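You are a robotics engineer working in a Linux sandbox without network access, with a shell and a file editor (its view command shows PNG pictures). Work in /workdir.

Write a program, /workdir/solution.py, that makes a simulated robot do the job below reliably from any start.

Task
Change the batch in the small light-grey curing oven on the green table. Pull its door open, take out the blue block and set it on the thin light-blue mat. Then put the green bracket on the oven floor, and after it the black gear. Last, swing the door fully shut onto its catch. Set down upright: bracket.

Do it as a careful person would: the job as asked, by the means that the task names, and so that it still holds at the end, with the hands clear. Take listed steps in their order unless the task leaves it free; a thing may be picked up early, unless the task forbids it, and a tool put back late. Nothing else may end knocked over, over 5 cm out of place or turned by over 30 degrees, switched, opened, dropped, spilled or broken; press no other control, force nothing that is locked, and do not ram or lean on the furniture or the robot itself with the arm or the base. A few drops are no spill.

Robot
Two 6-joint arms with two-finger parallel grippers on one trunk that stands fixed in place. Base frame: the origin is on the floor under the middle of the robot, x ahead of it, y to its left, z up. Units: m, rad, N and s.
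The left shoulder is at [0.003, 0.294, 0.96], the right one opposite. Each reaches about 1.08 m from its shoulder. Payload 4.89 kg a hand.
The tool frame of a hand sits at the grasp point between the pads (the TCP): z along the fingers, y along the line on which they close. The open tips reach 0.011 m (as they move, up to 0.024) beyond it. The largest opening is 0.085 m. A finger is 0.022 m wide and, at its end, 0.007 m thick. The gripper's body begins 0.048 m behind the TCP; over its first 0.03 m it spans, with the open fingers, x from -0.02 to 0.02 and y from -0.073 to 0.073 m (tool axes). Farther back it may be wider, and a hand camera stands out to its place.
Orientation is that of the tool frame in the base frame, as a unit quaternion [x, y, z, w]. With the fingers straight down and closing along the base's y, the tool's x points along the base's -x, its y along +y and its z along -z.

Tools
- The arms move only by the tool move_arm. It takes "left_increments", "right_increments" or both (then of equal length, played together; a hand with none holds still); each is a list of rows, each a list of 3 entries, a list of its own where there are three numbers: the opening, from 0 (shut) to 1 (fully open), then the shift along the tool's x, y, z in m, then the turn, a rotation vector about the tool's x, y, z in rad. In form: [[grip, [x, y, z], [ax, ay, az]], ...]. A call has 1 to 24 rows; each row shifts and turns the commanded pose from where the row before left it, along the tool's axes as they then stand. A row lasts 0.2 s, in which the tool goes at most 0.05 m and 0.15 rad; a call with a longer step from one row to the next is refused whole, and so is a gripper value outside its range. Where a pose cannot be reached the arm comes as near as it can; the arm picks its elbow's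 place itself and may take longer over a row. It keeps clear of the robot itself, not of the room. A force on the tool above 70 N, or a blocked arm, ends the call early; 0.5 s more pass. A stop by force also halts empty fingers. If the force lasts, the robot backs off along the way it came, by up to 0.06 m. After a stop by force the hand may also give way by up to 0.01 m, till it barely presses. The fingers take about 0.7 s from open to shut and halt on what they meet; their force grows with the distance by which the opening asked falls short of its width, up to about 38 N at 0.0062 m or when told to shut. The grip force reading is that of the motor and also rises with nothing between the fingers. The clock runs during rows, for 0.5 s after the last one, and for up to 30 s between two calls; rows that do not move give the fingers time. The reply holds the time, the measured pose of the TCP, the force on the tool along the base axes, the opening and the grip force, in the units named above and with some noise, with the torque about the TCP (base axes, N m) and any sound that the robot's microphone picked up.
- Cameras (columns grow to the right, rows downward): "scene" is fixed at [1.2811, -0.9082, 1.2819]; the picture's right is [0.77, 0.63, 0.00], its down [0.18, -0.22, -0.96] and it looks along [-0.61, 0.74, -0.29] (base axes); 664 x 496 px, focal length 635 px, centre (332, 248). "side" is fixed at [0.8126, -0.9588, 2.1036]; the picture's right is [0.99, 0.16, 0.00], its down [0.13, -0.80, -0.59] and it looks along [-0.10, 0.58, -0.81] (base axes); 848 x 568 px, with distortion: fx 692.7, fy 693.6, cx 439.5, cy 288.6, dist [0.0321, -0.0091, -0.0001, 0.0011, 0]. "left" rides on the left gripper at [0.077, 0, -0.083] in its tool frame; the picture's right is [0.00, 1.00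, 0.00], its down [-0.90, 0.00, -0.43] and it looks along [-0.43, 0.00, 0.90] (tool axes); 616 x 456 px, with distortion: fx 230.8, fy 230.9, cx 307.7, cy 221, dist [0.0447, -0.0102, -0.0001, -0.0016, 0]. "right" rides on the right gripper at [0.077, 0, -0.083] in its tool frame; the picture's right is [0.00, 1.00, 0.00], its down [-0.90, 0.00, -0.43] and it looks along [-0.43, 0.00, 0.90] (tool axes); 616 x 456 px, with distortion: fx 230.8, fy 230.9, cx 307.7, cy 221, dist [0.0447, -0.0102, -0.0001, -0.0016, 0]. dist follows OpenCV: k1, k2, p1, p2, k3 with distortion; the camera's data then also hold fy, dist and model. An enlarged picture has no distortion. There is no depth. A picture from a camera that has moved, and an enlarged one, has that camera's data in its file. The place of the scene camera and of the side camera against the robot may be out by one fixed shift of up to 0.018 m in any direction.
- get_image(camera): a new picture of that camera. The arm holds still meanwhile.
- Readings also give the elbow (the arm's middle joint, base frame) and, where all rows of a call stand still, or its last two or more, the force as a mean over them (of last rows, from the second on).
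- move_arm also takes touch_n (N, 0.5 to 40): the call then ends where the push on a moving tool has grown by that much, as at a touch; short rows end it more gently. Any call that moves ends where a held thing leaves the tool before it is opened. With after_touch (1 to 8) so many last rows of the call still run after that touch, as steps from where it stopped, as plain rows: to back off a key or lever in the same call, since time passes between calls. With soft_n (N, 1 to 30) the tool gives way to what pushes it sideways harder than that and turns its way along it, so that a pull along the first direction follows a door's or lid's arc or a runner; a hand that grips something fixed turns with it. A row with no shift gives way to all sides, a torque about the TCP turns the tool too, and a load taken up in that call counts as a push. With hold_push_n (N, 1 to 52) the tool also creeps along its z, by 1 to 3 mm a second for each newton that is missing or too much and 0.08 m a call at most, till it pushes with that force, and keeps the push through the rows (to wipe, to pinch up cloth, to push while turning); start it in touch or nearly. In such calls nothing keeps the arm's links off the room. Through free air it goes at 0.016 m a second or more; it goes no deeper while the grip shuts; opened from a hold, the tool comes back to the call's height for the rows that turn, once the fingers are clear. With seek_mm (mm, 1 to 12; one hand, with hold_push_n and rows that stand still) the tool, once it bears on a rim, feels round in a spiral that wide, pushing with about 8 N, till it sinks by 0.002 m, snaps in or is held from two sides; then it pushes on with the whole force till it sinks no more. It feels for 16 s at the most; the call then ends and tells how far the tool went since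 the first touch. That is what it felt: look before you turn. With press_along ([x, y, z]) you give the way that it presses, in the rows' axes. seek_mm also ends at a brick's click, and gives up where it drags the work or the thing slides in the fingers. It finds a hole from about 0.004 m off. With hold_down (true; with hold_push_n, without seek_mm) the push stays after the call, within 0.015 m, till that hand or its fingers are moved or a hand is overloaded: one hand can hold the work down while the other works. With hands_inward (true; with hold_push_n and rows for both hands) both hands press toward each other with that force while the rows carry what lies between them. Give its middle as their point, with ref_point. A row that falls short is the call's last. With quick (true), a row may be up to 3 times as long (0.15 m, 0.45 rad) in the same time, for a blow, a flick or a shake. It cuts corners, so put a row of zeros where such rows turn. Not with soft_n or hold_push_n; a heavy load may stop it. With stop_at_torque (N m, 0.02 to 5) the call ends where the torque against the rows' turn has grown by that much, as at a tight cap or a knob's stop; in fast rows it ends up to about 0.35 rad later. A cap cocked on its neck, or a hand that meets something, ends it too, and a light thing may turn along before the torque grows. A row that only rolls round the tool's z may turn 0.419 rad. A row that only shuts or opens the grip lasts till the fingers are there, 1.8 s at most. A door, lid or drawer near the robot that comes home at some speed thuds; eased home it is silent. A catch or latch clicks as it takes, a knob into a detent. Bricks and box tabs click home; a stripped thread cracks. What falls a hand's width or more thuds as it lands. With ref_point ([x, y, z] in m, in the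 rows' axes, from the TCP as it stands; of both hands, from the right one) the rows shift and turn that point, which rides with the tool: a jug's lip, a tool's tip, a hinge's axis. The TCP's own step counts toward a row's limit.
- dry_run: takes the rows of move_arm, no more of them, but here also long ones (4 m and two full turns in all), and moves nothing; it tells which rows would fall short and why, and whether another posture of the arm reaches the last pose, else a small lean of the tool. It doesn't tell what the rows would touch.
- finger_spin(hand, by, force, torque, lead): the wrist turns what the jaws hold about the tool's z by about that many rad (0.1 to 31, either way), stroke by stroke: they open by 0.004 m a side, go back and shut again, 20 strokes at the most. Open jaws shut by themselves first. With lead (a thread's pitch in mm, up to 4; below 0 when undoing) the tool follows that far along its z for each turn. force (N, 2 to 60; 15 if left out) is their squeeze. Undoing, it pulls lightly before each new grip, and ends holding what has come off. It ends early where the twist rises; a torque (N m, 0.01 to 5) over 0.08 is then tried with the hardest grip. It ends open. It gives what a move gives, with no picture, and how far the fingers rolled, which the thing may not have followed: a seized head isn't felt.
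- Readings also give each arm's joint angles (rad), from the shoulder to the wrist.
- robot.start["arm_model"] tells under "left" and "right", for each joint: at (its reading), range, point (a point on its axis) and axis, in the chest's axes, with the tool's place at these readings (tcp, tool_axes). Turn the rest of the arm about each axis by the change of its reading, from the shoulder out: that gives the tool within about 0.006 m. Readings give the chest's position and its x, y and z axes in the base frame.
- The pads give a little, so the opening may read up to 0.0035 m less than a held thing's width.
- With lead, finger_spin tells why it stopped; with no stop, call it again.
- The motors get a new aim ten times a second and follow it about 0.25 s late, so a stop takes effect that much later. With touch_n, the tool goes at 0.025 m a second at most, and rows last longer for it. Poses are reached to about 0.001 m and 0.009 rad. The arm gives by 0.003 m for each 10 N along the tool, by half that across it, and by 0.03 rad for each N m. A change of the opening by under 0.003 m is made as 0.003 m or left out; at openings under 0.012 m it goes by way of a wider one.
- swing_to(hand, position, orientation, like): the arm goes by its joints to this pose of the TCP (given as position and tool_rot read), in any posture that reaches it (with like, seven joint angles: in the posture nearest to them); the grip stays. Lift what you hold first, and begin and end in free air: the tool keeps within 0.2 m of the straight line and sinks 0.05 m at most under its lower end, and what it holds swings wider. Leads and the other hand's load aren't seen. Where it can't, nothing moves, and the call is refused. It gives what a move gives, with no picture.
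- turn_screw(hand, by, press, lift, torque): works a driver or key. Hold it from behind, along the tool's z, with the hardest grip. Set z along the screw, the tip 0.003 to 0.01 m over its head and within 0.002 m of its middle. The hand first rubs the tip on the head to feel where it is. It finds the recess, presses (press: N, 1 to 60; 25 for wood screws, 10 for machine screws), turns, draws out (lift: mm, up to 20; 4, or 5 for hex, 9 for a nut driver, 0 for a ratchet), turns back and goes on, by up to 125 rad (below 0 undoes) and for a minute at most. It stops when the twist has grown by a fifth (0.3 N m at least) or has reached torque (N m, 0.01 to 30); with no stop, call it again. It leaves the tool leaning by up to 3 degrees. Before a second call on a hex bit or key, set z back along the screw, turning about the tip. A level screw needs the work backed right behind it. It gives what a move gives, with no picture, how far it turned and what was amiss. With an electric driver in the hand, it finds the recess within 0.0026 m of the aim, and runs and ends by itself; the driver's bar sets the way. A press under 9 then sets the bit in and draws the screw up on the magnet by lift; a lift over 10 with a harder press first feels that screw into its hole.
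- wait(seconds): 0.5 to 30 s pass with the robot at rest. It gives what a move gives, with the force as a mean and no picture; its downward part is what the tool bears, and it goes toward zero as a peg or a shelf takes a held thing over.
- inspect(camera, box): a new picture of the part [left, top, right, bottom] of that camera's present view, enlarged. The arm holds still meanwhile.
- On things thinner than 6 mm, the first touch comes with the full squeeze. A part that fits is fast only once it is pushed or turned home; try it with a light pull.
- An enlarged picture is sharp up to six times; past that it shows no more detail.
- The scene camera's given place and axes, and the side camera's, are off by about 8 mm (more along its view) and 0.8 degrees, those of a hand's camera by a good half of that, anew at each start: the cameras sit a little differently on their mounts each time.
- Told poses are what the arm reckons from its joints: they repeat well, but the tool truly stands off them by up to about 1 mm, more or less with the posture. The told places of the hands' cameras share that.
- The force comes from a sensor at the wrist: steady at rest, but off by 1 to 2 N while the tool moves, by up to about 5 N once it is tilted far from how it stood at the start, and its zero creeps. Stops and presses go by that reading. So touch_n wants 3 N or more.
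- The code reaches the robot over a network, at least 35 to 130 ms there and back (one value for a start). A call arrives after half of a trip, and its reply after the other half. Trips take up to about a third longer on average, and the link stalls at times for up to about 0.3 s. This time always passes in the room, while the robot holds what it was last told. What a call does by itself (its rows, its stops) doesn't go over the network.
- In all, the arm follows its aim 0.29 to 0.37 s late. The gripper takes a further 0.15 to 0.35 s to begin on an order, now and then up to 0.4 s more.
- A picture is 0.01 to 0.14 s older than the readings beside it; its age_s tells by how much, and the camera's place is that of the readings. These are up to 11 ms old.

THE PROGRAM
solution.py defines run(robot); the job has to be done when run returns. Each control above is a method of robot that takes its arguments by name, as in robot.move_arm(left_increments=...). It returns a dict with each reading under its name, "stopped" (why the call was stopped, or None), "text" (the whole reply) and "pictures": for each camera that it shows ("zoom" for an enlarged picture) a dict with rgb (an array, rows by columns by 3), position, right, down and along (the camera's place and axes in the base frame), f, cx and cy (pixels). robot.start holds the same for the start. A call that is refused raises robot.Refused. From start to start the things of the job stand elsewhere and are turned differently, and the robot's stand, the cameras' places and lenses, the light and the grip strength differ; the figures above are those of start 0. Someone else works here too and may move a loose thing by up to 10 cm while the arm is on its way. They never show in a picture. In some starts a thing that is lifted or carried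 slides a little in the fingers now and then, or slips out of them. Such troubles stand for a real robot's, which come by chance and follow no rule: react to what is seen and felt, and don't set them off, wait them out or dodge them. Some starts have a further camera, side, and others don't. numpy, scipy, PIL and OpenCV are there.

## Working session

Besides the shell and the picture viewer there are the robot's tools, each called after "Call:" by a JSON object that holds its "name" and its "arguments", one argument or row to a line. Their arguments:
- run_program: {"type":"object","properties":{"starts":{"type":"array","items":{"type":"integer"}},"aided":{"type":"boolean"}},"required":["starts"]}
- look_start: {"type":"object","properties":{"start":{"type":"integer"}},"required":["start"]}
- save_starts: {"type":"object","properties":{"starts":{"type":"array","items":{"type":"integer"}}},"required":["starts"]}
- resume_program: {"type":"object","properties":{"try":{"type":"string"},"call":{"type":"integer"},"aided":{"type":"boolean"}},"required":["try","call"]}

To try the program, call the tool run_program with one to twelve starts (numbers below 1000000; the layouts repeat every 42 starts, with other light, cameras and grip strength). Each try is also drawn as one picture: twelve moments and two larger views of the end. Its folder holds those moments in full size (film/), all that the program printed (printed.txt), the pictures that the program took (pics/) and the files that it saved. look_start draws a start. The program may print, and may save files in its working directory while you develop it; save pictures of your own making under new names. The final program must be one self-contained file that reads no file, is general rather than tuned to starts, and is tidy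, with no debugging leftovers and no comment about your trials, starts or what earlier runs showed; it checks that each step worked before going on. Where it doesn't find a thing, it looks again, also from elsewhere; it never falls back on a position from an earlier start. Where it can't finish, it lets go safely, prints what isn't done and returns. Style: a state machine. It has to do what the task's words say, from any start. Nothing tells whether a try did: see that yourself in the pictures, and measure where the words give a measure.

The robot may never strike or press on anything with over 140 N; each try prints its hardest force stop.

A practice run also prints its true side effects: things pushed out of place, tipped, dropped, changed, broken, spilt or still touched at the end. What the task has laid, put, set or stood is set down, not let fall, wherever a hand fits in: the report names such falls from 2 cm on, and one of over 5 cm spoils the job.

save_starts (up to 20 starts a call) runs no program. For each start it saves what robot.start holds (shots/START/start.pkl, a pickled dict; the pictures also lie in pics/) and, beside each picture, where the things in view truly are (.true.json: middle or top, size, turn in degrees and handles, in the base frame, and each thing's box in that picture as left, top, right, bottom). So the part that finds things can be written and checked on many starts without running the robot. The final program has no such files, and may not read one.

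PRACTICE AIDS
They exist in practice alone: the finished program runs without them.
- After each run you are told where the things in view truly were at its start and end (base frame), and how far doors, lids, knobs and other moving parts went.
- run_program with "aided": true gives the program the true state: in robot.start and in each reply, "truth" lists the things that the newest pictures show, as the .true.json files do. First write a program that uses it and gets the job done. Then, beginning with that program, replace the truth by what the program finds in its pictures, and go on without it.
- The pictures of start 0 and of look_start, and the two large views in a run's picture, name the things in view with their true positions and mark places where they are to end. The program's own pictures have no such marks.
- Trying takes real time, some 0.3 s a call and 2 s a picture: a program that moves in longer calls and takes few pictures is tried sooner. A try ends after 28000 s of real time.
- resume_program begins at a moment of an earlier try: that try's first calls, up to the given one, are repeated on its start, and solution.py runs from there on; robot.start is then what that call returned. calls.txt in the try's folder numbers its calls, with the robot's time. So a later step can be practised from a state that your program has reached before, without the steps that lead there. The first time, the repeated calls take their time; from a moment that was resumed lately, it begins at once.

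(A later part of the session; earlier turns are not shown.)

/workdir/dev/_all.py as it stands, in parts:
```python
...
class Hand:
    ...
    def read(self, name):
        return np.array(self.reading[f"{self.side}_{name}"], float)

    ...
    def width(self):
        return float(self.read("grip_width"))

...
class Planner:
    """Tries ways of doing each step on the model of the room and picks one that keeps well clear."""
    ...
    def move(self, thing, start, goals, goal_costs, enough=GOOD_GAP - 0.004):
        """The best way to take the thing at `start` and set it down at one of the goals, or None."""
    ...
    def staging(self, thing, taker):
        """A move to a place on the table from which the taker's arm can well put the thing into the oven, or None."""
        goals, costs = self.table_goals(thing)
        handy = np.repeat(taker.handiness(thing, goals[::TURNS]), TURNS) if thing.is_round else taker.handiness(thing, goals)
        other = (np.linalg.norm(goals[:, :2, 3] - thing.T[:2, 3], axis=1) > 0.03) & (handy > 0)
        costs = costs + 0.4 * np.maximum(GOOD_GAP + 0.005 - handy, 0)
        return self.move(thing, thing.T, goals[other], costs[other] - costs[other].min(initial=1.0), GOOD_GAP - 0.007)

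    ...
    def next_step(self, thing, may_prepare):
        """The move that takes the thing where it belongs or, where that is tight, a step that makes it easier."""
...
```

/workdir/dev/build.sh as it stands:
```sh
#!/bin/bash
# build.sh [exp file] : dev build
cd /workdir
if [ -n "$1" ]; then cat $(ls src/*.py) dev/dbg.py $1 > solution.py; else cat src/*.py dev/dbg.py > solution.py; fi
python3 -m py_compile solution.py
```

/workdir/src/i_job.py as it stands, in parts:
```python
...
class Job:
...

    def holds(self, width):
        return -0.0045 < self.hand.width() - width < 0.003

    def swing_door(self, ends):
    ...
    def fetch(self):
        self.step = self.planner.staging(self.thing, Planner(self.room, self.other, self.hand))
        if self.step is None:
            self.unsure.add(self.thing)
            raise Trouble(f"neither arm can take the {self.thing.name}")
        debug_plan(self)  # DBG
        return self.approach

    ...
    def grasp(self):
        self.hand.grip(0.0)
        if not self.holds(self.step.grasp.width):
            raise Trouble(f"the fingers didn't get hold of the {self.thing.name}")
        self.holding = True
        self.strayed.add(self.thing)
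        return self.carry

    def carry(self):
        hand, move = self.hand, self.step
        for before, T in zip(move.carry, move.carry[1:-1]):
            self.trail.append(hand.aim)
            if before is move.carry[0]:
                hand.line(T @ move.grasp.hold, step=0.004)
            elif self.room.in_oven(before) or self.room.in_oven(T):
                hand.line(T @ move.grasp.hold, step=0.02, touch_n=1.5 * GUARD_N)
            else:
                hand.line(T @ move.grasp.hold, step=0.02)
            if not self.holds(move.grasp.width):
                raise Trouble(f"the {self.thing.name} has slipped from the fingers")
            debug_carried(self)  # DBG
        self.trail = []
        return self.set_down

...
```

```bash
cd /workdir; dev/build.sh; cat dev/log.sh; ls runs | tail -20; grep -n -B14 -A6 "TROUBLE" runs/027_start236/moves.txt | cut -c1-220 | head -120
```

```text
#!/bin/bash
# log.sh rundir [from-pattern] : compact log
grep -v "^  \[" /workdir/runs/$1/moves.txt | grep -v "^== \(choose\|plan\|locate\|find_oven\|park\|grasp\)" | cut -c1-${2:-170}
020_start226
020_start227
020_start228
020_start229
020_start230
020_start232
020_start233
020_start234
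021_start230
022_start230
023_start230
024_start230
025_start230
026_start227
027_start227
027_start235
027_start236
027_start237
027_start238
027_start239
154-found block (0.078,0.052,0.940,128) q=0.98 
155-== choose block [173] cpu=22
156-== plan block [173] cpu=22
157-plan block 13mm p28 h120 w0.05 z0.960 (0.078,0.052,0.940,128) -> (0.150,-0.180,0.903,120)
158-== approach block [173] cpu=23
159-  [174] t=265.1 l n=4  off=1.1mm/0.006 F=[-1.1 -0.3  1.6] w=0.0000 gf=31.7  
160-  [175] t=267.1 l n=1  off=1.6mm/0.006 F=[-0.8 -0.1  1.1] w=0.0781 gf=0.0  
161-still there block 0.0007 0.92
162-  [178] t=274.7 l n=7 ['touch_n'] off=2.2mm/0.005 F=[-1.1 -0.4  0.9] w=0.0781 gf=0.1  
163-still there block 0.0005 0.97
164-  [181] t=279.0 l n=3 ['touch_n'] off=2.3mm/0.005 F=[-0.6 -0.6  1.2] w=0.0781 gf=0.2  
165-still there block 0.001 0.98
166-== grasp block [183] cpu=23
167-  [184] t=282.5 l n=1  off=2.2mm/0.005 F=[-0.7 -0.8  1.6] w=0.0568 gf=37.6  
168:TROUBLE the fingers didn't get hold of the block
169-== draw_back block [184] cpu=23
170-  [185] t=283.8 l n=1  off=2.3mm/0.006 F=[-0.6 -0.6  1.5] w=0.0815 gf=0.0  
171-  [186] t=292.6 l n=7 ['touch_n'] off=1.4mm/0.005 F=[-1.   0.1  1.1] w=0.0815 gf=0.1  
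172-== choose block [186] cpu=23
173-== locate block [186] cpu=23
174-  [187] t=294.5 l n=1  off=1.3mm/0.005 F=[-0.8 -0.1  1. ] w=0.0000 gf=29.8  
--
177-found block (0.079,0.052,0.940,128) q=0.97 
178-== choose block [193] cpu=23
179-== plan block [193] cpu=23
180-plan block 14mm p28 h120 w0.05 z0.960 (0.079,0.052,0.940,128) -> (0.150,-0.180,0.903,120)
181-== approach block [193] cpu=24
182-  [194] t=302.9 l n=4  off=1.5mm/0.008 F=[-0.6 -0.8  1. ] w=0.0000 gf=29.5  
183-  [195] t=304.7 l n=1  off=1.3mm/0.006 F=[-0.5 -0.2  1. ] w=0.0784 gf=0.0  
184-still there block 0.0021 0.97
185-  [198] t=312.2 l n=7 ['touch_n'] off=2.0mm/0.006 F=[-1.1 -0.3  1.2] w=0.0784 gf=0.2  
186-still there block 0.0007 0.98
187-  [201] t=316.6 l n=3 ['touch_n'] off=2.3mm/0.006 F=[-1.  -0.1  1.2] w=0.0784 gf=0.0  
188-still there block 0.0011 0.99
189-== grasp block [203] cpu=24
190-  [204] t=320.0 l n=1  off=2.2mm/0.004 F=[-0.8  0.3  1.3] w=0.0557 gf=37.8  
191:TROUBLE the fingers didn't get hold of the block
192-== draw_back block [204] cpu=24
193-  [205] t=321.4 l n=1  off=2.2mm/0.007 F=[-1.3 -0.3  0.9] w=0.0812 gf=0.1  
194-  [206] t=330.1 l n=7 ['touch_n'] off=1.6mm/0.005 F=[-1.2 -0.4  1.3] w=0.0812 gf=0.1  
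195-== choose block [206] cpu=24
196-== locate block [206] cpu=24
197-  [207] t=331.9 l n=1  off=1.6mm/0.005 F=[-1.2 -0.3  1.4] w=0.0000 gf=30.3  
--
200-found block (0.079,0.053,0.940,129) q=0.98 
201-== choose block [213] cpu=25
202-== plan block [213] cpu=25
203-plan block 14mm p28 h120 w0.05 z0.960 (0.079,0.053,0.940,129) -> (0.150,-0.180,0.903,120)
204-== approach block [213] cpu=26
205-  [214] t=340.7 l n=4  off=1.4mm/0.009 F=[-0.9 -0.1  0.6] w=0.0000 gf=30.3  
206-  [215] t=342.6 l n=1  off=1.3mm/0.006 F=[-1.3 -0.3  0.9] w=0.0784 gf=0.0  
207-still there block 0.001 0.95
208-  [218] t=350.2 l n=7 ['touch_n'] off=1.6mm/0.008 F=[-1.2 -0.2  1. ] w=0.0784 gf=0.0  
209-still there block 0.0011 0.98
210-  [221] t=354.5 l n=3 ['touch_n'] off=2.4mm/0.006 F=[-1.6 -0.3  1.3] w=0.0784 gf=0.1  
211-still there block 0.0021 0.98
212-== grasp block [223] cpu=26
213-  [224] t=358.0 l n=1  off=2.3mm/0.006 F=[-1.9  0.1  1.7] w=0.0552 gf=37.6  
214:TROUBLE the fingers didn't get hold of the block
215-== draw_back block [224] cpu=26
216-  [225] t=359.6 l n=1  off=2.3mm/0.007 F=[-1.5 -0.1  1.4] w=0.0812 gf=0.1  
217-  [226] t=368.3 l n=7 ['touch_n'] off=1.4mm/0.007 F=[-0.9 -0.1  1.4] w=0.0812 gf=0.0  
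218-== choose block [226] cpu=26
219-== locate block [226] cpu=26
220-  [227] t=370.1 l n=1  off=1.4mm/0.007 F=[-0.9 -0.2  1. ] w=0.0000 gf=32.5  
--
223-found block (0.078,0.054,0.940,129) q=0.98 
224-== choose block [233] cpu=26
225-== plan block [233] cpu=26
226-plan block 14mm p28 h120 w0.05 z0.960 (0.078,0.054,0.940,129) -> (0.150,-0.180,0.903,120)
227-== approach block [233] cpu=27
228-  [234] t=378.4 l n=4  off=1.6mm/0.012 F=[-1.1 -0.3  1.5] w=0.0000 gf=32.2  
229-  [235] t=380.4 l n=1  off=1.3mm/0.007 F=[-1.  -0.4  1.2] w=0.0784 gf=0.0  
230-still there block 0.001 0.92
231-  [238] t=387.9 l n=7 ['touch_n'] off=1.8mm/0.007 F=[-1.2 -0.5  1.5] w=0.0784 gf=0.0  
232-still there block 0.001 0.8
233-  [241] t=392.2 l n=3 ['touch_n'] off=1.7mm/0.007 F=[-1.  -0.4  1.1] w=0.0784 gf=0.1  
234-still there block 0.0025 0.98
235-== grasp block [243] cpu=27
236-  [244] t=395.5 l n=1  off=2.7mm/0.008 F=[-1.7 -0.9  1.5] w=0.0560 gf=37.9  
237:TROUBLE the fingers didn't get hold of the block
238-== draw_back block [244] cpu=27
239-  [245] t=397.1 l n=1  off=2.7mm/0.008 F=[-1.3 -0.3  1.6] w=0.0809 gf=0.1  
240-  [246] t=405.8 l n=7 ['touch_n'] off=1.4mm/0.008 F=[-0.9  0.1  1.2] w=0.0809 gf=0.0  
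241-== choose block [246] cpu=27
242-== locate block [246] cpu=27
243-  [247] t=407.8 l n=1  off=1.3mm/0.008 F=[-0.8  0.1  1.2] w=0.0000 gf=30.9  
```

```bash
cd /workdir; sed -n 247,300p runs/027_start236/moves.txt | cut -c1-200; dev/log.sh 027_start236 | sed -n 1,60p; grep -h -A1 "== grasp block" runs/02[07]*/moves.txt | grep -o "w=[0-9.]*" | sort | uniq -c
```

```text
== choose block [253] cpu=28
== plan block [253] cpu=28
plan block 14mm p28 h120 w0.05 z0.960 (0.078,0.055,0.940,129) -> (0.150,-0.180,0.903,120)
== approach block [253] cpu=28
  [254] t=416.3 l n=4  off=1.3mm/0.009 F=[-1.  -0.6  1.4] w=0.0000 gf=30.9  
  [255] t=418.2 l n=1  off=1.3mm/0.009 F=[-1.1 -0.5  1.7] w=0.0787 gf=0.1  
still there block 0.001 0.98
  [258] t=425.8 l n=7 ['touch_n'] off=1.7mm/0.009 F=[-1.4 -0.5  1.2] w=0.0787 gf=0.1  
still there block 0.0011 0.98
  [261] t=430.1 l n=3 ['touch_n'] off=2.6mm/0.009 F=[-1.4 -0.5  1.2] w=0.0787 gf=0.0  
still there block 0.0021 0.99
== grasp block [263] cpu=29
  [264] t=433.6 l n=1  off=1.3mm/0.008 F=[-0.6 -0.2  4. ] w=0.0501 gf=39.3  
== carry block [264] cpu=29
  [265] t=434.9 l n=3  off=2.7mm/0.008 F=[-1.3 -0.4 -0.9] w=0.0501 gf=38.8  
  [266] t=440.1 l n=6 ['touch_n'] off=1.5mm/0.008 F=[-0.5 -0.6 -0.7] w=0.0501 gf=39.5  
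  [267] t=441.1 l n=1  off=2.1mm/0.006 F=[-1.  -0.3 -0.7] w=0.0501 gf=39.7  
  [268] t=443.3 l n=7  off=1.1mm/0.006 F=[-0.5  0.  -0.7] w=0.0501 gf=39.3  
  [269] t=444.6 l n=3  off=1.7mm/0.006 F=[-0.8 -0.2 -0.8] w=0.0501 gf=39.2  
== set_down block [269] cpu=29
  [270] t=447.9 l n=18 ['touch_n'] off=9.6mm/0.006 F=[-1.6  0.3  1.6] w=0.0501 gf=39.7 stopped in row 13 (left hand): the force on the tool changed by as much as was asked; the commanded pose now lies
set down dz 0.0006
  [271] t=449.4 l n=1  off=0.0mm/0.000 F=[-1.2  0.1  1.3] w=0.0784 gf=0.1  
  [272] t=454.2 l n=4 ['touch_n'] off=1.2mm/0.007 F=[-0.7 -0.1  1.4] w=0.0784 gf=0.0  
== locate block [272] cpu=29
  [273] t=455.9 l n=1  off=1.2mm/0.007 F=[-0.6 -0.5  1.5] w=0.0000 gf=32.2  
  [274] t=458.1 l n=7  off=1.2mm/0.003 F=[-0.2 -0.1  0.4] w=0.0000 gf=31.7  
  [277] t=460.9 l n=4  off=0.7mm/0.005 F=[-0.8 -0.3  1.1] w=0.0000 gf=32.3  
found block (0.150,-0.177,0.903,122) q=0.80 
== choose block [279] cpu=29
== plan bracket [279] cpu=29
plan bracket 18mm p24 h135 w0.006 z0.957 (0.418,-0.294,0.900,7) -> (0.107,0.115,0.940,45)
== approach bracket [279] cpu=29
  [280] t=464.2 l n=5  off=1.1mm/0.006 F=[-0.4 -0.2  1.7] w=0.0000 gf=32.1  
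  [281] t=465.8 l n=1  off=1.7mm/0.006 F=[-0.3  0.   1.6] w=0.0361 gf=0.1  
still there bracket 0.0015 0.95
  [284] t=469.1 l n=2 ['touch_n'] off=1.9mm/0.006 F=[ 0.  -0.2  1.5] w=0.0361 gf=0.2  
still there bracket 0.0 0.97
  [287] t=473.7 l n=4 ['touch_n'] off=1.2mm/0.006 F=[-0.2  0.   1.4] w=0.0361 gf=0.1  
still there bracket 0.0005 0.98
== grasp bracket [289] cpu=29
  [290] t=476.5 l n=1  off=1.1mm/0.004 F=[-0.1 -0.1  2.4] w=0.0081 gf=39.5  
== carry bracket [290] cpu=29
  [291] t=478.2 l n=5  off=1.4mm/0.008 F=[-0.3  0.1 -2. ] w=0.0081 gf=39.2  
  [292] t=479.6 l n=3  off=1.8mm/0.008 F=[ 0.   0.  -2.1] w=0.0081 gf=40.0  
  [293] t=484.1 l n=19  off=0.7mm/0.008 F=[-1.9 -1.  -2.1] w=0.0081 gf=39.9  
  [294] t=491.8 l n=9 ['touch_n'] off=2.4mm/0.010 F=[-1.6 -0.6 -2.1] w=0.0081 gf=40.0  
== set_down bracket [294] cpu=29
  [295] t=495.4 l n=18 ['touch_n'] off=8.6mm/0.009 F=[-1.4 -0.7 -0.5] w=0.0081 gf=40.0 stopped in row 16 (left hand): the force on the tool changed by as much as was asked; the commanded pose now lies
set down dz -0.0007
  [296] t=497.0 l n=1  off=0.1mm/0.000 F=[-1.4 -0.8  1.2] w=0.0364 gf=0.0  
  [297] t=504.3 l n=7 ['touch_n'] off=0.2mm/0.004 F=[-1.1 -0.5  1.1] w=0.0364 gf=0.1  
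== locate bracket [297] cpu=29
  [298] t=505.9 l n=1  off=0.1mm/0.009 F=[-1.5 -0.5  0.8] w=0.0000 gf=32.2  
first 211
== survey  [2] cpu=4
survey 5 273
found bracket (0.418,-0.295,0.900,7) q=0.97 
found bracket (0.418,-0.294,0.900,7) q=0.97 
found gear (0.520,-0.277,0.900,90) q=0.90 
found gear (0.520,-0.279,0.900,90) q=0.90 
== open_door  [29] cpu=8
== leave_handle  [39] cpu=9
== check_door  [41] cpu=9
door seen 103.0 believed 103.0 true None
found block (0.191,0.209,0.940,47) q=0.98 
dim
dim
found block (0.194,0.208,0.940,-132) q=0.97 
shove drag 0.02 (0.160,0.070,0.940,-132)
== shove block [62] cpu=12
dim
still there block 0.0 0.98
dim
still there block 0.0007 0.94
dim
still there block 0.0005 0.97
found block (0.160,0.074,0.940,-131) q=0.94 
shove drag 0.02 (0.130,0.070,0.940,-131)
== shove block [83] cpu=14
still there block 0.0005 0.89
still there block 0.0011 0.9
still there block 0.002 0.87
found block (0.135,0.072,0.940,-132) q=0.91 
shove twist 0.012 (0.090,0.092,0.940,-96)
== shove block [101] cpu=15
still there block 0.001 0.91
still there block 0.0005 0.84
still there block 0.0007 0.93
found block (0.089,0.091,0.940,-92) q=0.96 
shove drag 0.02 (0.100,0.070,0.940,-92)
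== shove block [119] cpu=17
still there block 0.0011 0.96
still there block 0.0029 0.97
still there block 0.0021 0.95
found block (0.100,0.070,0.940,84) q=0.97 
shove drag 0.02 (0.130,0.070,0.940,84)
== shove block [137] cpu=20
still there block 0.001 0.97
still there block 0.0 0.77
still there block 0.0011 0.98
found block (0.126,0.071,0.940,89) q=0.95 
shove twist 0.01 (0.079,0.057,0.940,125)
== shove block [155] cpu=21
still there block 0.0005 0.96
still there block 0.0018 0.97
still there block 0.0014 0.96
found block (0.078,0.052,0.940,128) q=0.98 
plan block 13mm p28 h120 w0.05 z0.960 (0.078,0.052,0.940,128) -> (0.150,-0.180,0.903,120)
== approach block [173] cpu=23
still there block 0.0007 0.92
still there block 0.0005 0.97
still there block 0.001 0.98
TROUBLE the fingers didn't get hold of the block
      5 w=0.0499
      6 w=0.0500
      2 w=0.0501
      1 w=0.0552
      1 w=0.0557
      1 w=0.0560
      1 w=0.0568
```

Call:
{"name": "run_program", "arguments": {
  "starts": [227,235]
}}

```text
start 227: the program ran to its end; ended at 408 s after 231 calls; force stops 0; side effects: none; picture: runs/028_start227/film.png
truly, at the start (base frame, m): curing oven door middle [0.68, -0.002, 1.049], turned to 0.0 degrees (shut 0.0, open 105.0); powder-coated block middle [0.887, 0.059, 0.952], turned 16.0 degrees; repair mat middle [0.552, -0.142, 0.901], turned 135.0 degrees; freshly painted bracket middle [0.737, -0.314, 0.93], turned 53.0 degrees; floor of the curing oven top [0.792, 0.099, 0.94], turned -45.0 degrees; greasy gear middle [0.844, -0.44, 0.92], turned -138.0 degrees; strap buckle middle [0.493, -0.18, 0.909], turned 143.0 degrees
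truly, at the end (base frame, m): curing oven door middle [0.68, -0.002, 1.049], turned to 0.0 degrees (shut 0.0, open 105.0); powder-coated block middle [0.535, -0.126, 0.915], turned 30.0 degrees; repair mat middle [0.552, -0.142, 0.901], turned 135.0 degrees; freshly painted bracket middle [0.723, 0.105, 0.97], turned 1.0 degrees; floor of the curing oven top [0.792, 0.099, 0.94], turned -45.0 degrees; greasy gear middle [0.763, 0.036, 0.96], turned -108.0 degrees; curing oven dial middle [0.82, -0.142, 1.03], turned to -0.0 degrees (shut 0.0, open 270.0); strap buckle middle [0.493, -0.18, 0.909], turned 143.0 degrees
truly, parts that move: curing oven door turns from 0 (shut) to 105 (open) degrees: 0 at the start, 0 to 102.8 on the way, 0 at the end; curing oven dial turns from 0 (shut) to 270 (open) degrees: -0 at the start, -0 to -0 on the way, -0 at the end; glue gun switch turns from 0 (shut) to 50 (open) degrees: -0 at the start, -0 to -0 on the way, -0 at the end; glue gun trigger slides from 0 (shut) to 3 (open) mm: -0 at the start, -0 to -0 on the way, -0 at the end; glue stick slides from 0 (shut) to 45 (open) mm: 0 at the start, 0 to 0 on the way, 0 at the end; assembly table left top drawer slides from 0 (shut) to 383 (open) mm: 0 at the start, 0 to 0 on the way, 0 at the end; assembly table left second drawer slides from 0 (shut) to 383 (open) mm: 0 at the start, 0 to 0 on the way, 0 at the end; assembly table left third drawer slides from 0 (shut) to 383 (open) mm: 0 at the start, 0 to 0 on the way, 0 at the end
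Trouble: stopped in row 3 (right hand): the held thing left the tool; the commanded pose is now the measured one
Trouble: stopped in row 6 (right hand): the held thing left the tool; the commanded pose is now the measured one
Done: the block is on the mat, the bracket and the gear are in the oven, and its door is shut.

start 235: the program ran to its end; ended at 409 s after 231 calls; force stops 0; side effects: none; picture: runs/028_start235/film.png
truly, at the start (base frame, m): curing oven door middle [0.786, 0.034, 1.049], turned to 0.0 degrees (shut 0.0, open 105.0); powder-coated block middle [0.968, 0.141, 0.952], turned -46.0 degrees; repair mat middle [0.65, -0.099, 0.901], turned 135.0 degrees; freshly painted bracket middle [0.876, -0.367, 0.93], turned -57.0 degrees; floor of the curing oven top [0.898, 0.134, 0.94], turned -45.0 degrees; greasy gear middle [0.732, -0.307, 0.92], turned 159.0 degrees; strap buckle middle [0.591, -0.136, 0.909], turned 143.0 degrees
truly, at the end (base frame, m): curing oven door middle [0.786, 0.034, 1.049], turned to 0.0 degrees (shut 0.0, open 105.0); powder-coated block middle [0.666, -0.085, 0.915], turned 14.0 degrees; repair mat middle [0.65, -0.099, 0.901], turned 135.0 degrees; freshly painted bracket middle [0.828, 0.138, 0.97], turned 0.0 degrees; floor of the curing oven top [0.898, 0.134, 0.94], turned -45.0 degrees; greasy gear middle [0.869, 0.07, 0.96], turned -171.0 degrees; strap buckle middle [0.591, -0.136, 0.909], turned 143.0 degrees; curing oven dial middle [0.926, -0.106, 1.03], turned to -0.0 degrees (shut 0.0, open 270.0)
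truly, parts that move: curing oven door turns from 0 (shut) to 105 (open) degrees: 0 at the start, 0 to 102 on the way, 0 at the end; curing oven dial turns from 0 (shut) to 270 (open) degrees: -0 at the start, -0 to -0 on the way, -0 at the end; glue gun switch turns from 0 (shut) to 50 (open) degrees: -0 at the start, -0 to -0 on the way, -0 at the end; glue gun trigger slides from 0 (shut) to 3 (open) mm: -0 at the start, -0 to -0 on the way, -0 at the end; assembly table left top drawer slides from 0 (shut) to 383 (open) mm: 0 at the start, 0 to 0 on the way, 0 at the end; glue stick slides from 0 (shut) to 45 (open) mm: 0 at the start, 0 to 0 on the way, 0 at the end; assembly table left second drawer slides from 0 (shut) to 383 (open) mm: 0 at the start, 0 to 0 on the way, 0 at the end; assembly table left third drawer slides from 0 (shut) to 383 (open) mm: 0 at the start, 0 to 0 on the way, 0 at the end
Done: the block is on the mat, the bracket and the gear are in the oven, and its door is shut.
```

```bash
cd /workdir; dev/log.sh 028_start227 | sed -n 8,80p; grep -n -B6 -A12 "TROUBLE" runs/028_start227/moves.txt | cut -c1-330; cat runs/028_start227/printed.txt
```

```text
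== open_door  [29] cpu=8
== leave_handle  [39] cpu=9
== check_door  [41] cpu=9
door seen 103.5 believed 103.0 true None
found block (0.253,0.202,0.940,59) q=0.76 
dim
found block (0.254,0.201,0.940,60) q=0.76 
shove drag 0.014 (0.220,0.070,0.940,60)
== shove block [61] cpu=13
dim
still there block 0.001 0.83
dim
still there block 0.0015 0.88
dim
still there block 0.0025 0.79
found block (0.222,0.073,0.940,61) q=0.97 
plan block 19mm p52u h75 w0.05 z0.949 (0.222,0.073,0.940,61) -> (0.135,-0.180,0.903,75)
== approach block [83] cpu=14
still there block 0.0016 0.92
still there block 0.0 0.96
still there block 0.0005 0.96
== carry block [94] cpu=14
== set_down block [98] cpu=14
set down dz 0.0049
found block (0.134,-0.179,0.903,75) q=0.96 
plan bracket 17mm p39u h45 w0.006 z0.957 (0.410,-0.170,0.900,98) -> (0.207,0.115,0.940,135)
== approach bracket [108] cpu=16
still there bracket 0.0016 0.9
still there bracket 0.001 0.92
still there bracket 0.0016 0.85
== carry bracket [119] cpu=16
TROUBLE stopped in row 3 (right hand): the held thing left the tool; the commanded pose is now the measured one
== put_back bracket [121] cpu=16
== let_go bracket [121] cpu=16
== draw_back bracket [121] cpu=16
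found bracket (0.410,-0.169,0.900,99) q=0.98 
plan bracket 17mm p39u h45 w0.006 z0.957 (0.410,-0.169,0.900,99) -> (0.207,0.115,0.940,135)
== approach bracket [127] cpu=19
still there bracket 0.001 0.93
still there bracket 0.0015 0.91
still there bracket 0.0005 0.84
== carry bracket [138] cpu=20
TROUBLE stopped in row 6 (right hand): the held thing left the tool; the commanded pose is now the measured one
== put_back bracket [141] cpu=20
== let_go bracket [141] cpu=20
== draw_back bracket [141] cpu=20
found bracket (0.343,-0.132,0.900,107) q=0.98 
plan bracket 17mm p39u h135 w0.006 z0.957 (0.343,-0.132,0.900,107) -> (0.107,0.115,0.940,45)
== approach bracket [147] cpu=22
still there bracket 0.0 0.96
still there bracket 0.0005 0.96
still there bracket 0.0016 0.88
== carry bracket [158] cpu=23
== set_down bracket [162] cpu=23
set down dz 0.0046
found bracket (0.104,0.120,0.940,48) q=0.96 
plan gear 18mm p45 h105 w0.025 z0.957 (0.576,-0.186,0.900,45) -> (0.182,0.095,0.940,75)
== approach gear [172] cpu=31
still there gear 0.0014 0.88
still there gear 0.0021 0.9
still there gear 0.0022 0.87
== carry gear [184] cpu=31
== set_down gear [188] cpu=31
set down dz -0.0019
found gear (0.182,0.101,0.940,45) q=0.62 
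== review gear [198] cpu=31
found bracket (0.103,0.121,0.940,48) q=0.95 
found gear (0.182,0.102,0.940,45) q=0.61 
found block (0.135,-0.178,0.903,74) q=0.99 
== shut_door gear [210] cpu=32
click True
== leave_handle gear [220] cpu=34
== check_door gear [222] cpu=34
108-still there bracket 0.0016 0.85
109-== grasp bracket [118] cpu=16
110-  [119] t=202.4 r n=1  off=1.3mm/0.009 F=[0.9 0.  3.2] w=0.0079 gf=35.6  
111-== carry bracket [119] cpu=16
112-  [120] t=204.1 r n=5  off=2.2mm/0.008 F=[ 0.  -0.4 -1.1] w=0.0079 gf=35.8  
113-  [121] t=205.2 r n=3  off=2.0mm/0.005 F=[0.3 0.3 2.6] w=0.0000 gf=28.6 stopped in row 3 (right hand): the held thing left the tool; the commanded pose is now the measured one 
114:TROUBLE stopped in row 3 (right hand): the held thing left the tool; the commanded pose is now the measured one
115-== put_back bracket [121] cpu=16
116-== let_go bracket [121] cpu=16
117-== draw_back bracket [121] cpu=16
118-== choose bracket [121] cpu=16
119-== locate bracket [121] cpu=16
120-  [122] t=209.3 r n=16  off=0.3mm/0.003 F=[ 0.2  0.2 -0.1] w=0.0000 gf=28.8  
121-  [125] t=212.2 r n=5  off=0.4mm/0.004 F=[-0.6  0.5 -0.1] w=0.0000 gf=29.0  
122-found bracket (0.410,-0.169,0.900,99) q=0.98 
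123-== choose bracket [127] cpu=18
124-== plan bracket [127] cpu=18
125-plan bracket 17mm p39u h45 w0.006 z0.957 (0.410,-0.169,0.900,99) -> (0.207,0.115,0.940,135)
126-== approach bracket [127] cpu=19
--
134-== grasp bracket [137] cpu=20
135-  [138] t=232.8 r n=1  off=0.3mm/0.005 F=[ 0.9 -0.3  2.9] w=0.0079 gf=35.9  
136-== carry bracket [138] cpu=20
137-  [139] t=234.5 r n=5  off=1.3mm/0.005 F=[ 0.4 -0.2 -0.9] w=0.0079 gf=35.7  
138-  [140] t=235.8 r n=3  off=0.9mm/0.005 F=[-0.3  0.1 -0.6] w=0.0079 gf=35.4  
139-  [141] t=237.4 r n=11  off=99.8mm/0.300 F=[-0.6  0.6  2.8] w=0.0000 gf=29.3 stopped in row 6 (right hand): the held thing left the tool; the commanded pose is now the measured one 
140:TROUBLE stopped in row 6 (right hand): the held thing left the tool; the commanded pose is now the measured one
141-== put_back bracket [141] cpu=20
142-== let_go bracket [141] cpu=20
143-== draw_back bracket [141] cpu=20
144-== choose bracket [141] cpu=20
145-== locate bracket [141] cpu=20
146-  [142] t=240.5 r n=11  off=0.9mm/0.004 F=[ 0.4  0.1 -0.2] w=0.0000 gf=28.6  
147-  [145] t=243.2 r n=4  off=0.9mm/0.004 F=[-0.2  0.2 -0.3] w=0.0000 gf=28.6  
148-found bracket (0.343,-0.132,0.900,107) q=0.98 
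149-== choose bracket [147] cpu=21
150-== plan bracket [147] cpu=21
151-plan bracket 17mm p39u h135 w0.006 z0.957 (0.343,-0.132,0.900,107) -> (0.107,0.115,0.940,45)
152-== approach bracket [147] cpu=22
Trouble: stopped in row 3 (right hand): the held thing left the tool; the commanded pose is now the measured one
Trouble: stopped in row 6 (right hand): the held thing left the tool; the commanded pose is now the measured one
Done: the block is on the mat, the bracket and the gear are in the oven, and its door is shut.
```

View /workdir/runs/028_start227/film.png

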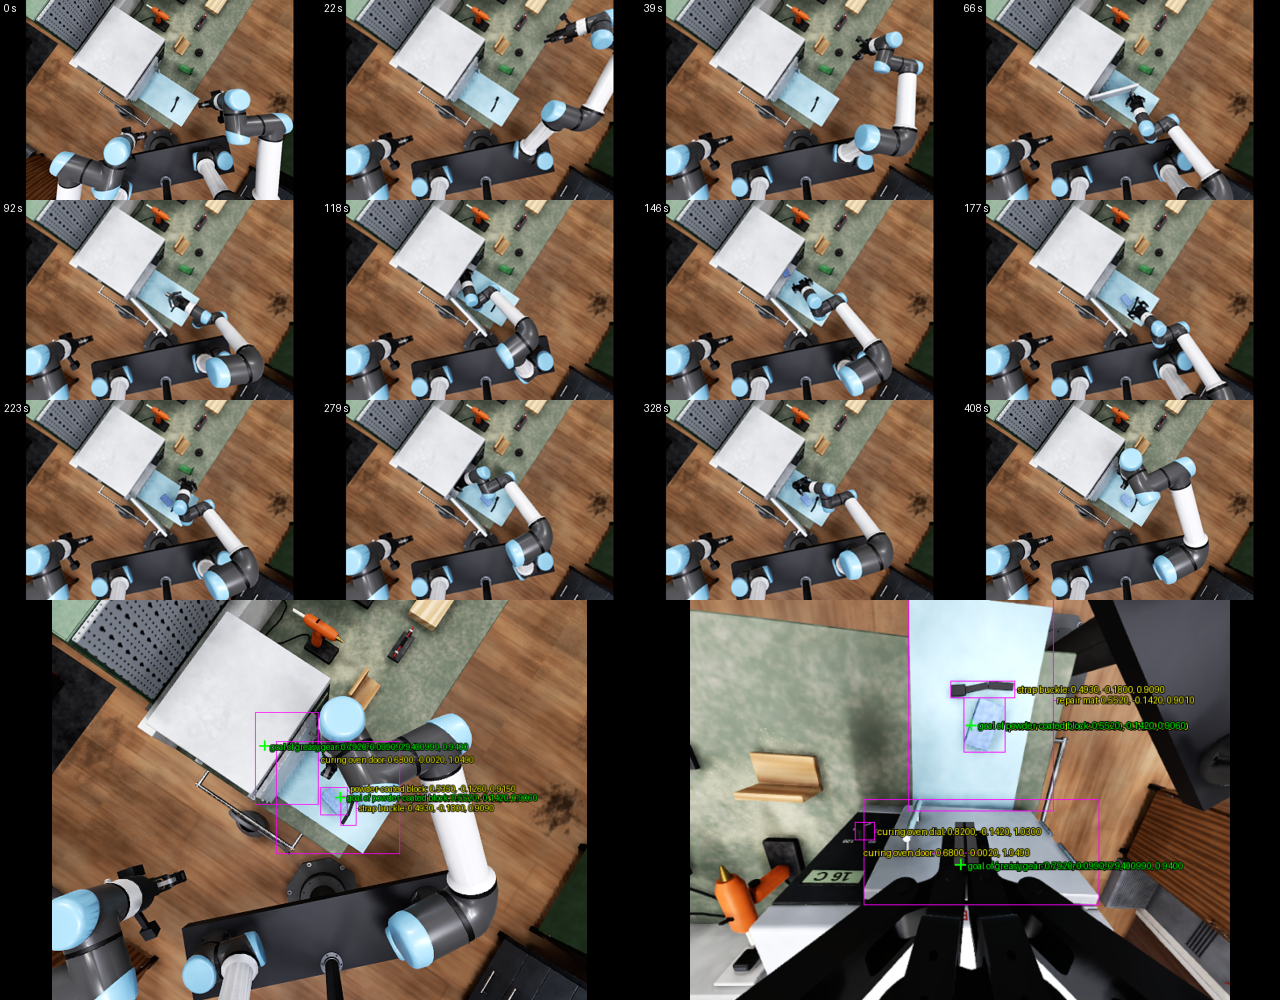

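```bash
cd /workdir; cat dev/ed.py; python3 - <<'E'
import re
p='/workdir/src/i_job.py'
s=open(p).read()
def sub(a,b,n=1):
    global s
    assert s.count(a)==n,(a,s.count(a))
    s=s.replace(a,b)
sub('''    def holds(self, width):
        return -0.0045 < self.hand.width() - width < 0.003
''','''    def holds(self, width, skew=0.0):
        """Whether the fingers have stopped on something of this width; taken askew, it may stay askew between them."""
        return -0.0045 < self.hand.width() - width < 0.003 + 0.05 * abs(skew)

    def holds_thing(self):
        return self.holds(self.step.grasp.width, self.step.grasp.skew)
''')
sub("self.holds(self.step.grasp.width):","self.holds_thing():",3)
sub("self.holds(move.grasp.width)","self.holds_thing()")
sub('''        self.step = self.planner.staging(self.thing, Planner(self.room, self.other, self.hand))
''','''        if self.thing is self.room.block:
            self.step = self.planner.next_step(self.thing, False)
        else:
            self.step = self.planner.staging(self.thing, Planner(self.room, self.other, self.hand))
''')
open(p,'w').write(s)
E
dev/build.sh
```

```text
def sub(p,a,b,n=1):
    p='/workdir/src/'+p if '/' not in p else p
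    s=open(p).read()
    assert a in s,(p,a)
    open(p,'w').write(s.replace(a,b) if n==0 else s.replace(a,b,n))
def cut(p,a,b,new):
    p='/workdir/src/'+p if '/' not in p else p
    s=open(p).read();i=s.index(a);j=s.index(b,i) if b else len(s)
    open(p,'w').write(s[:i]+new+s[j:])
```

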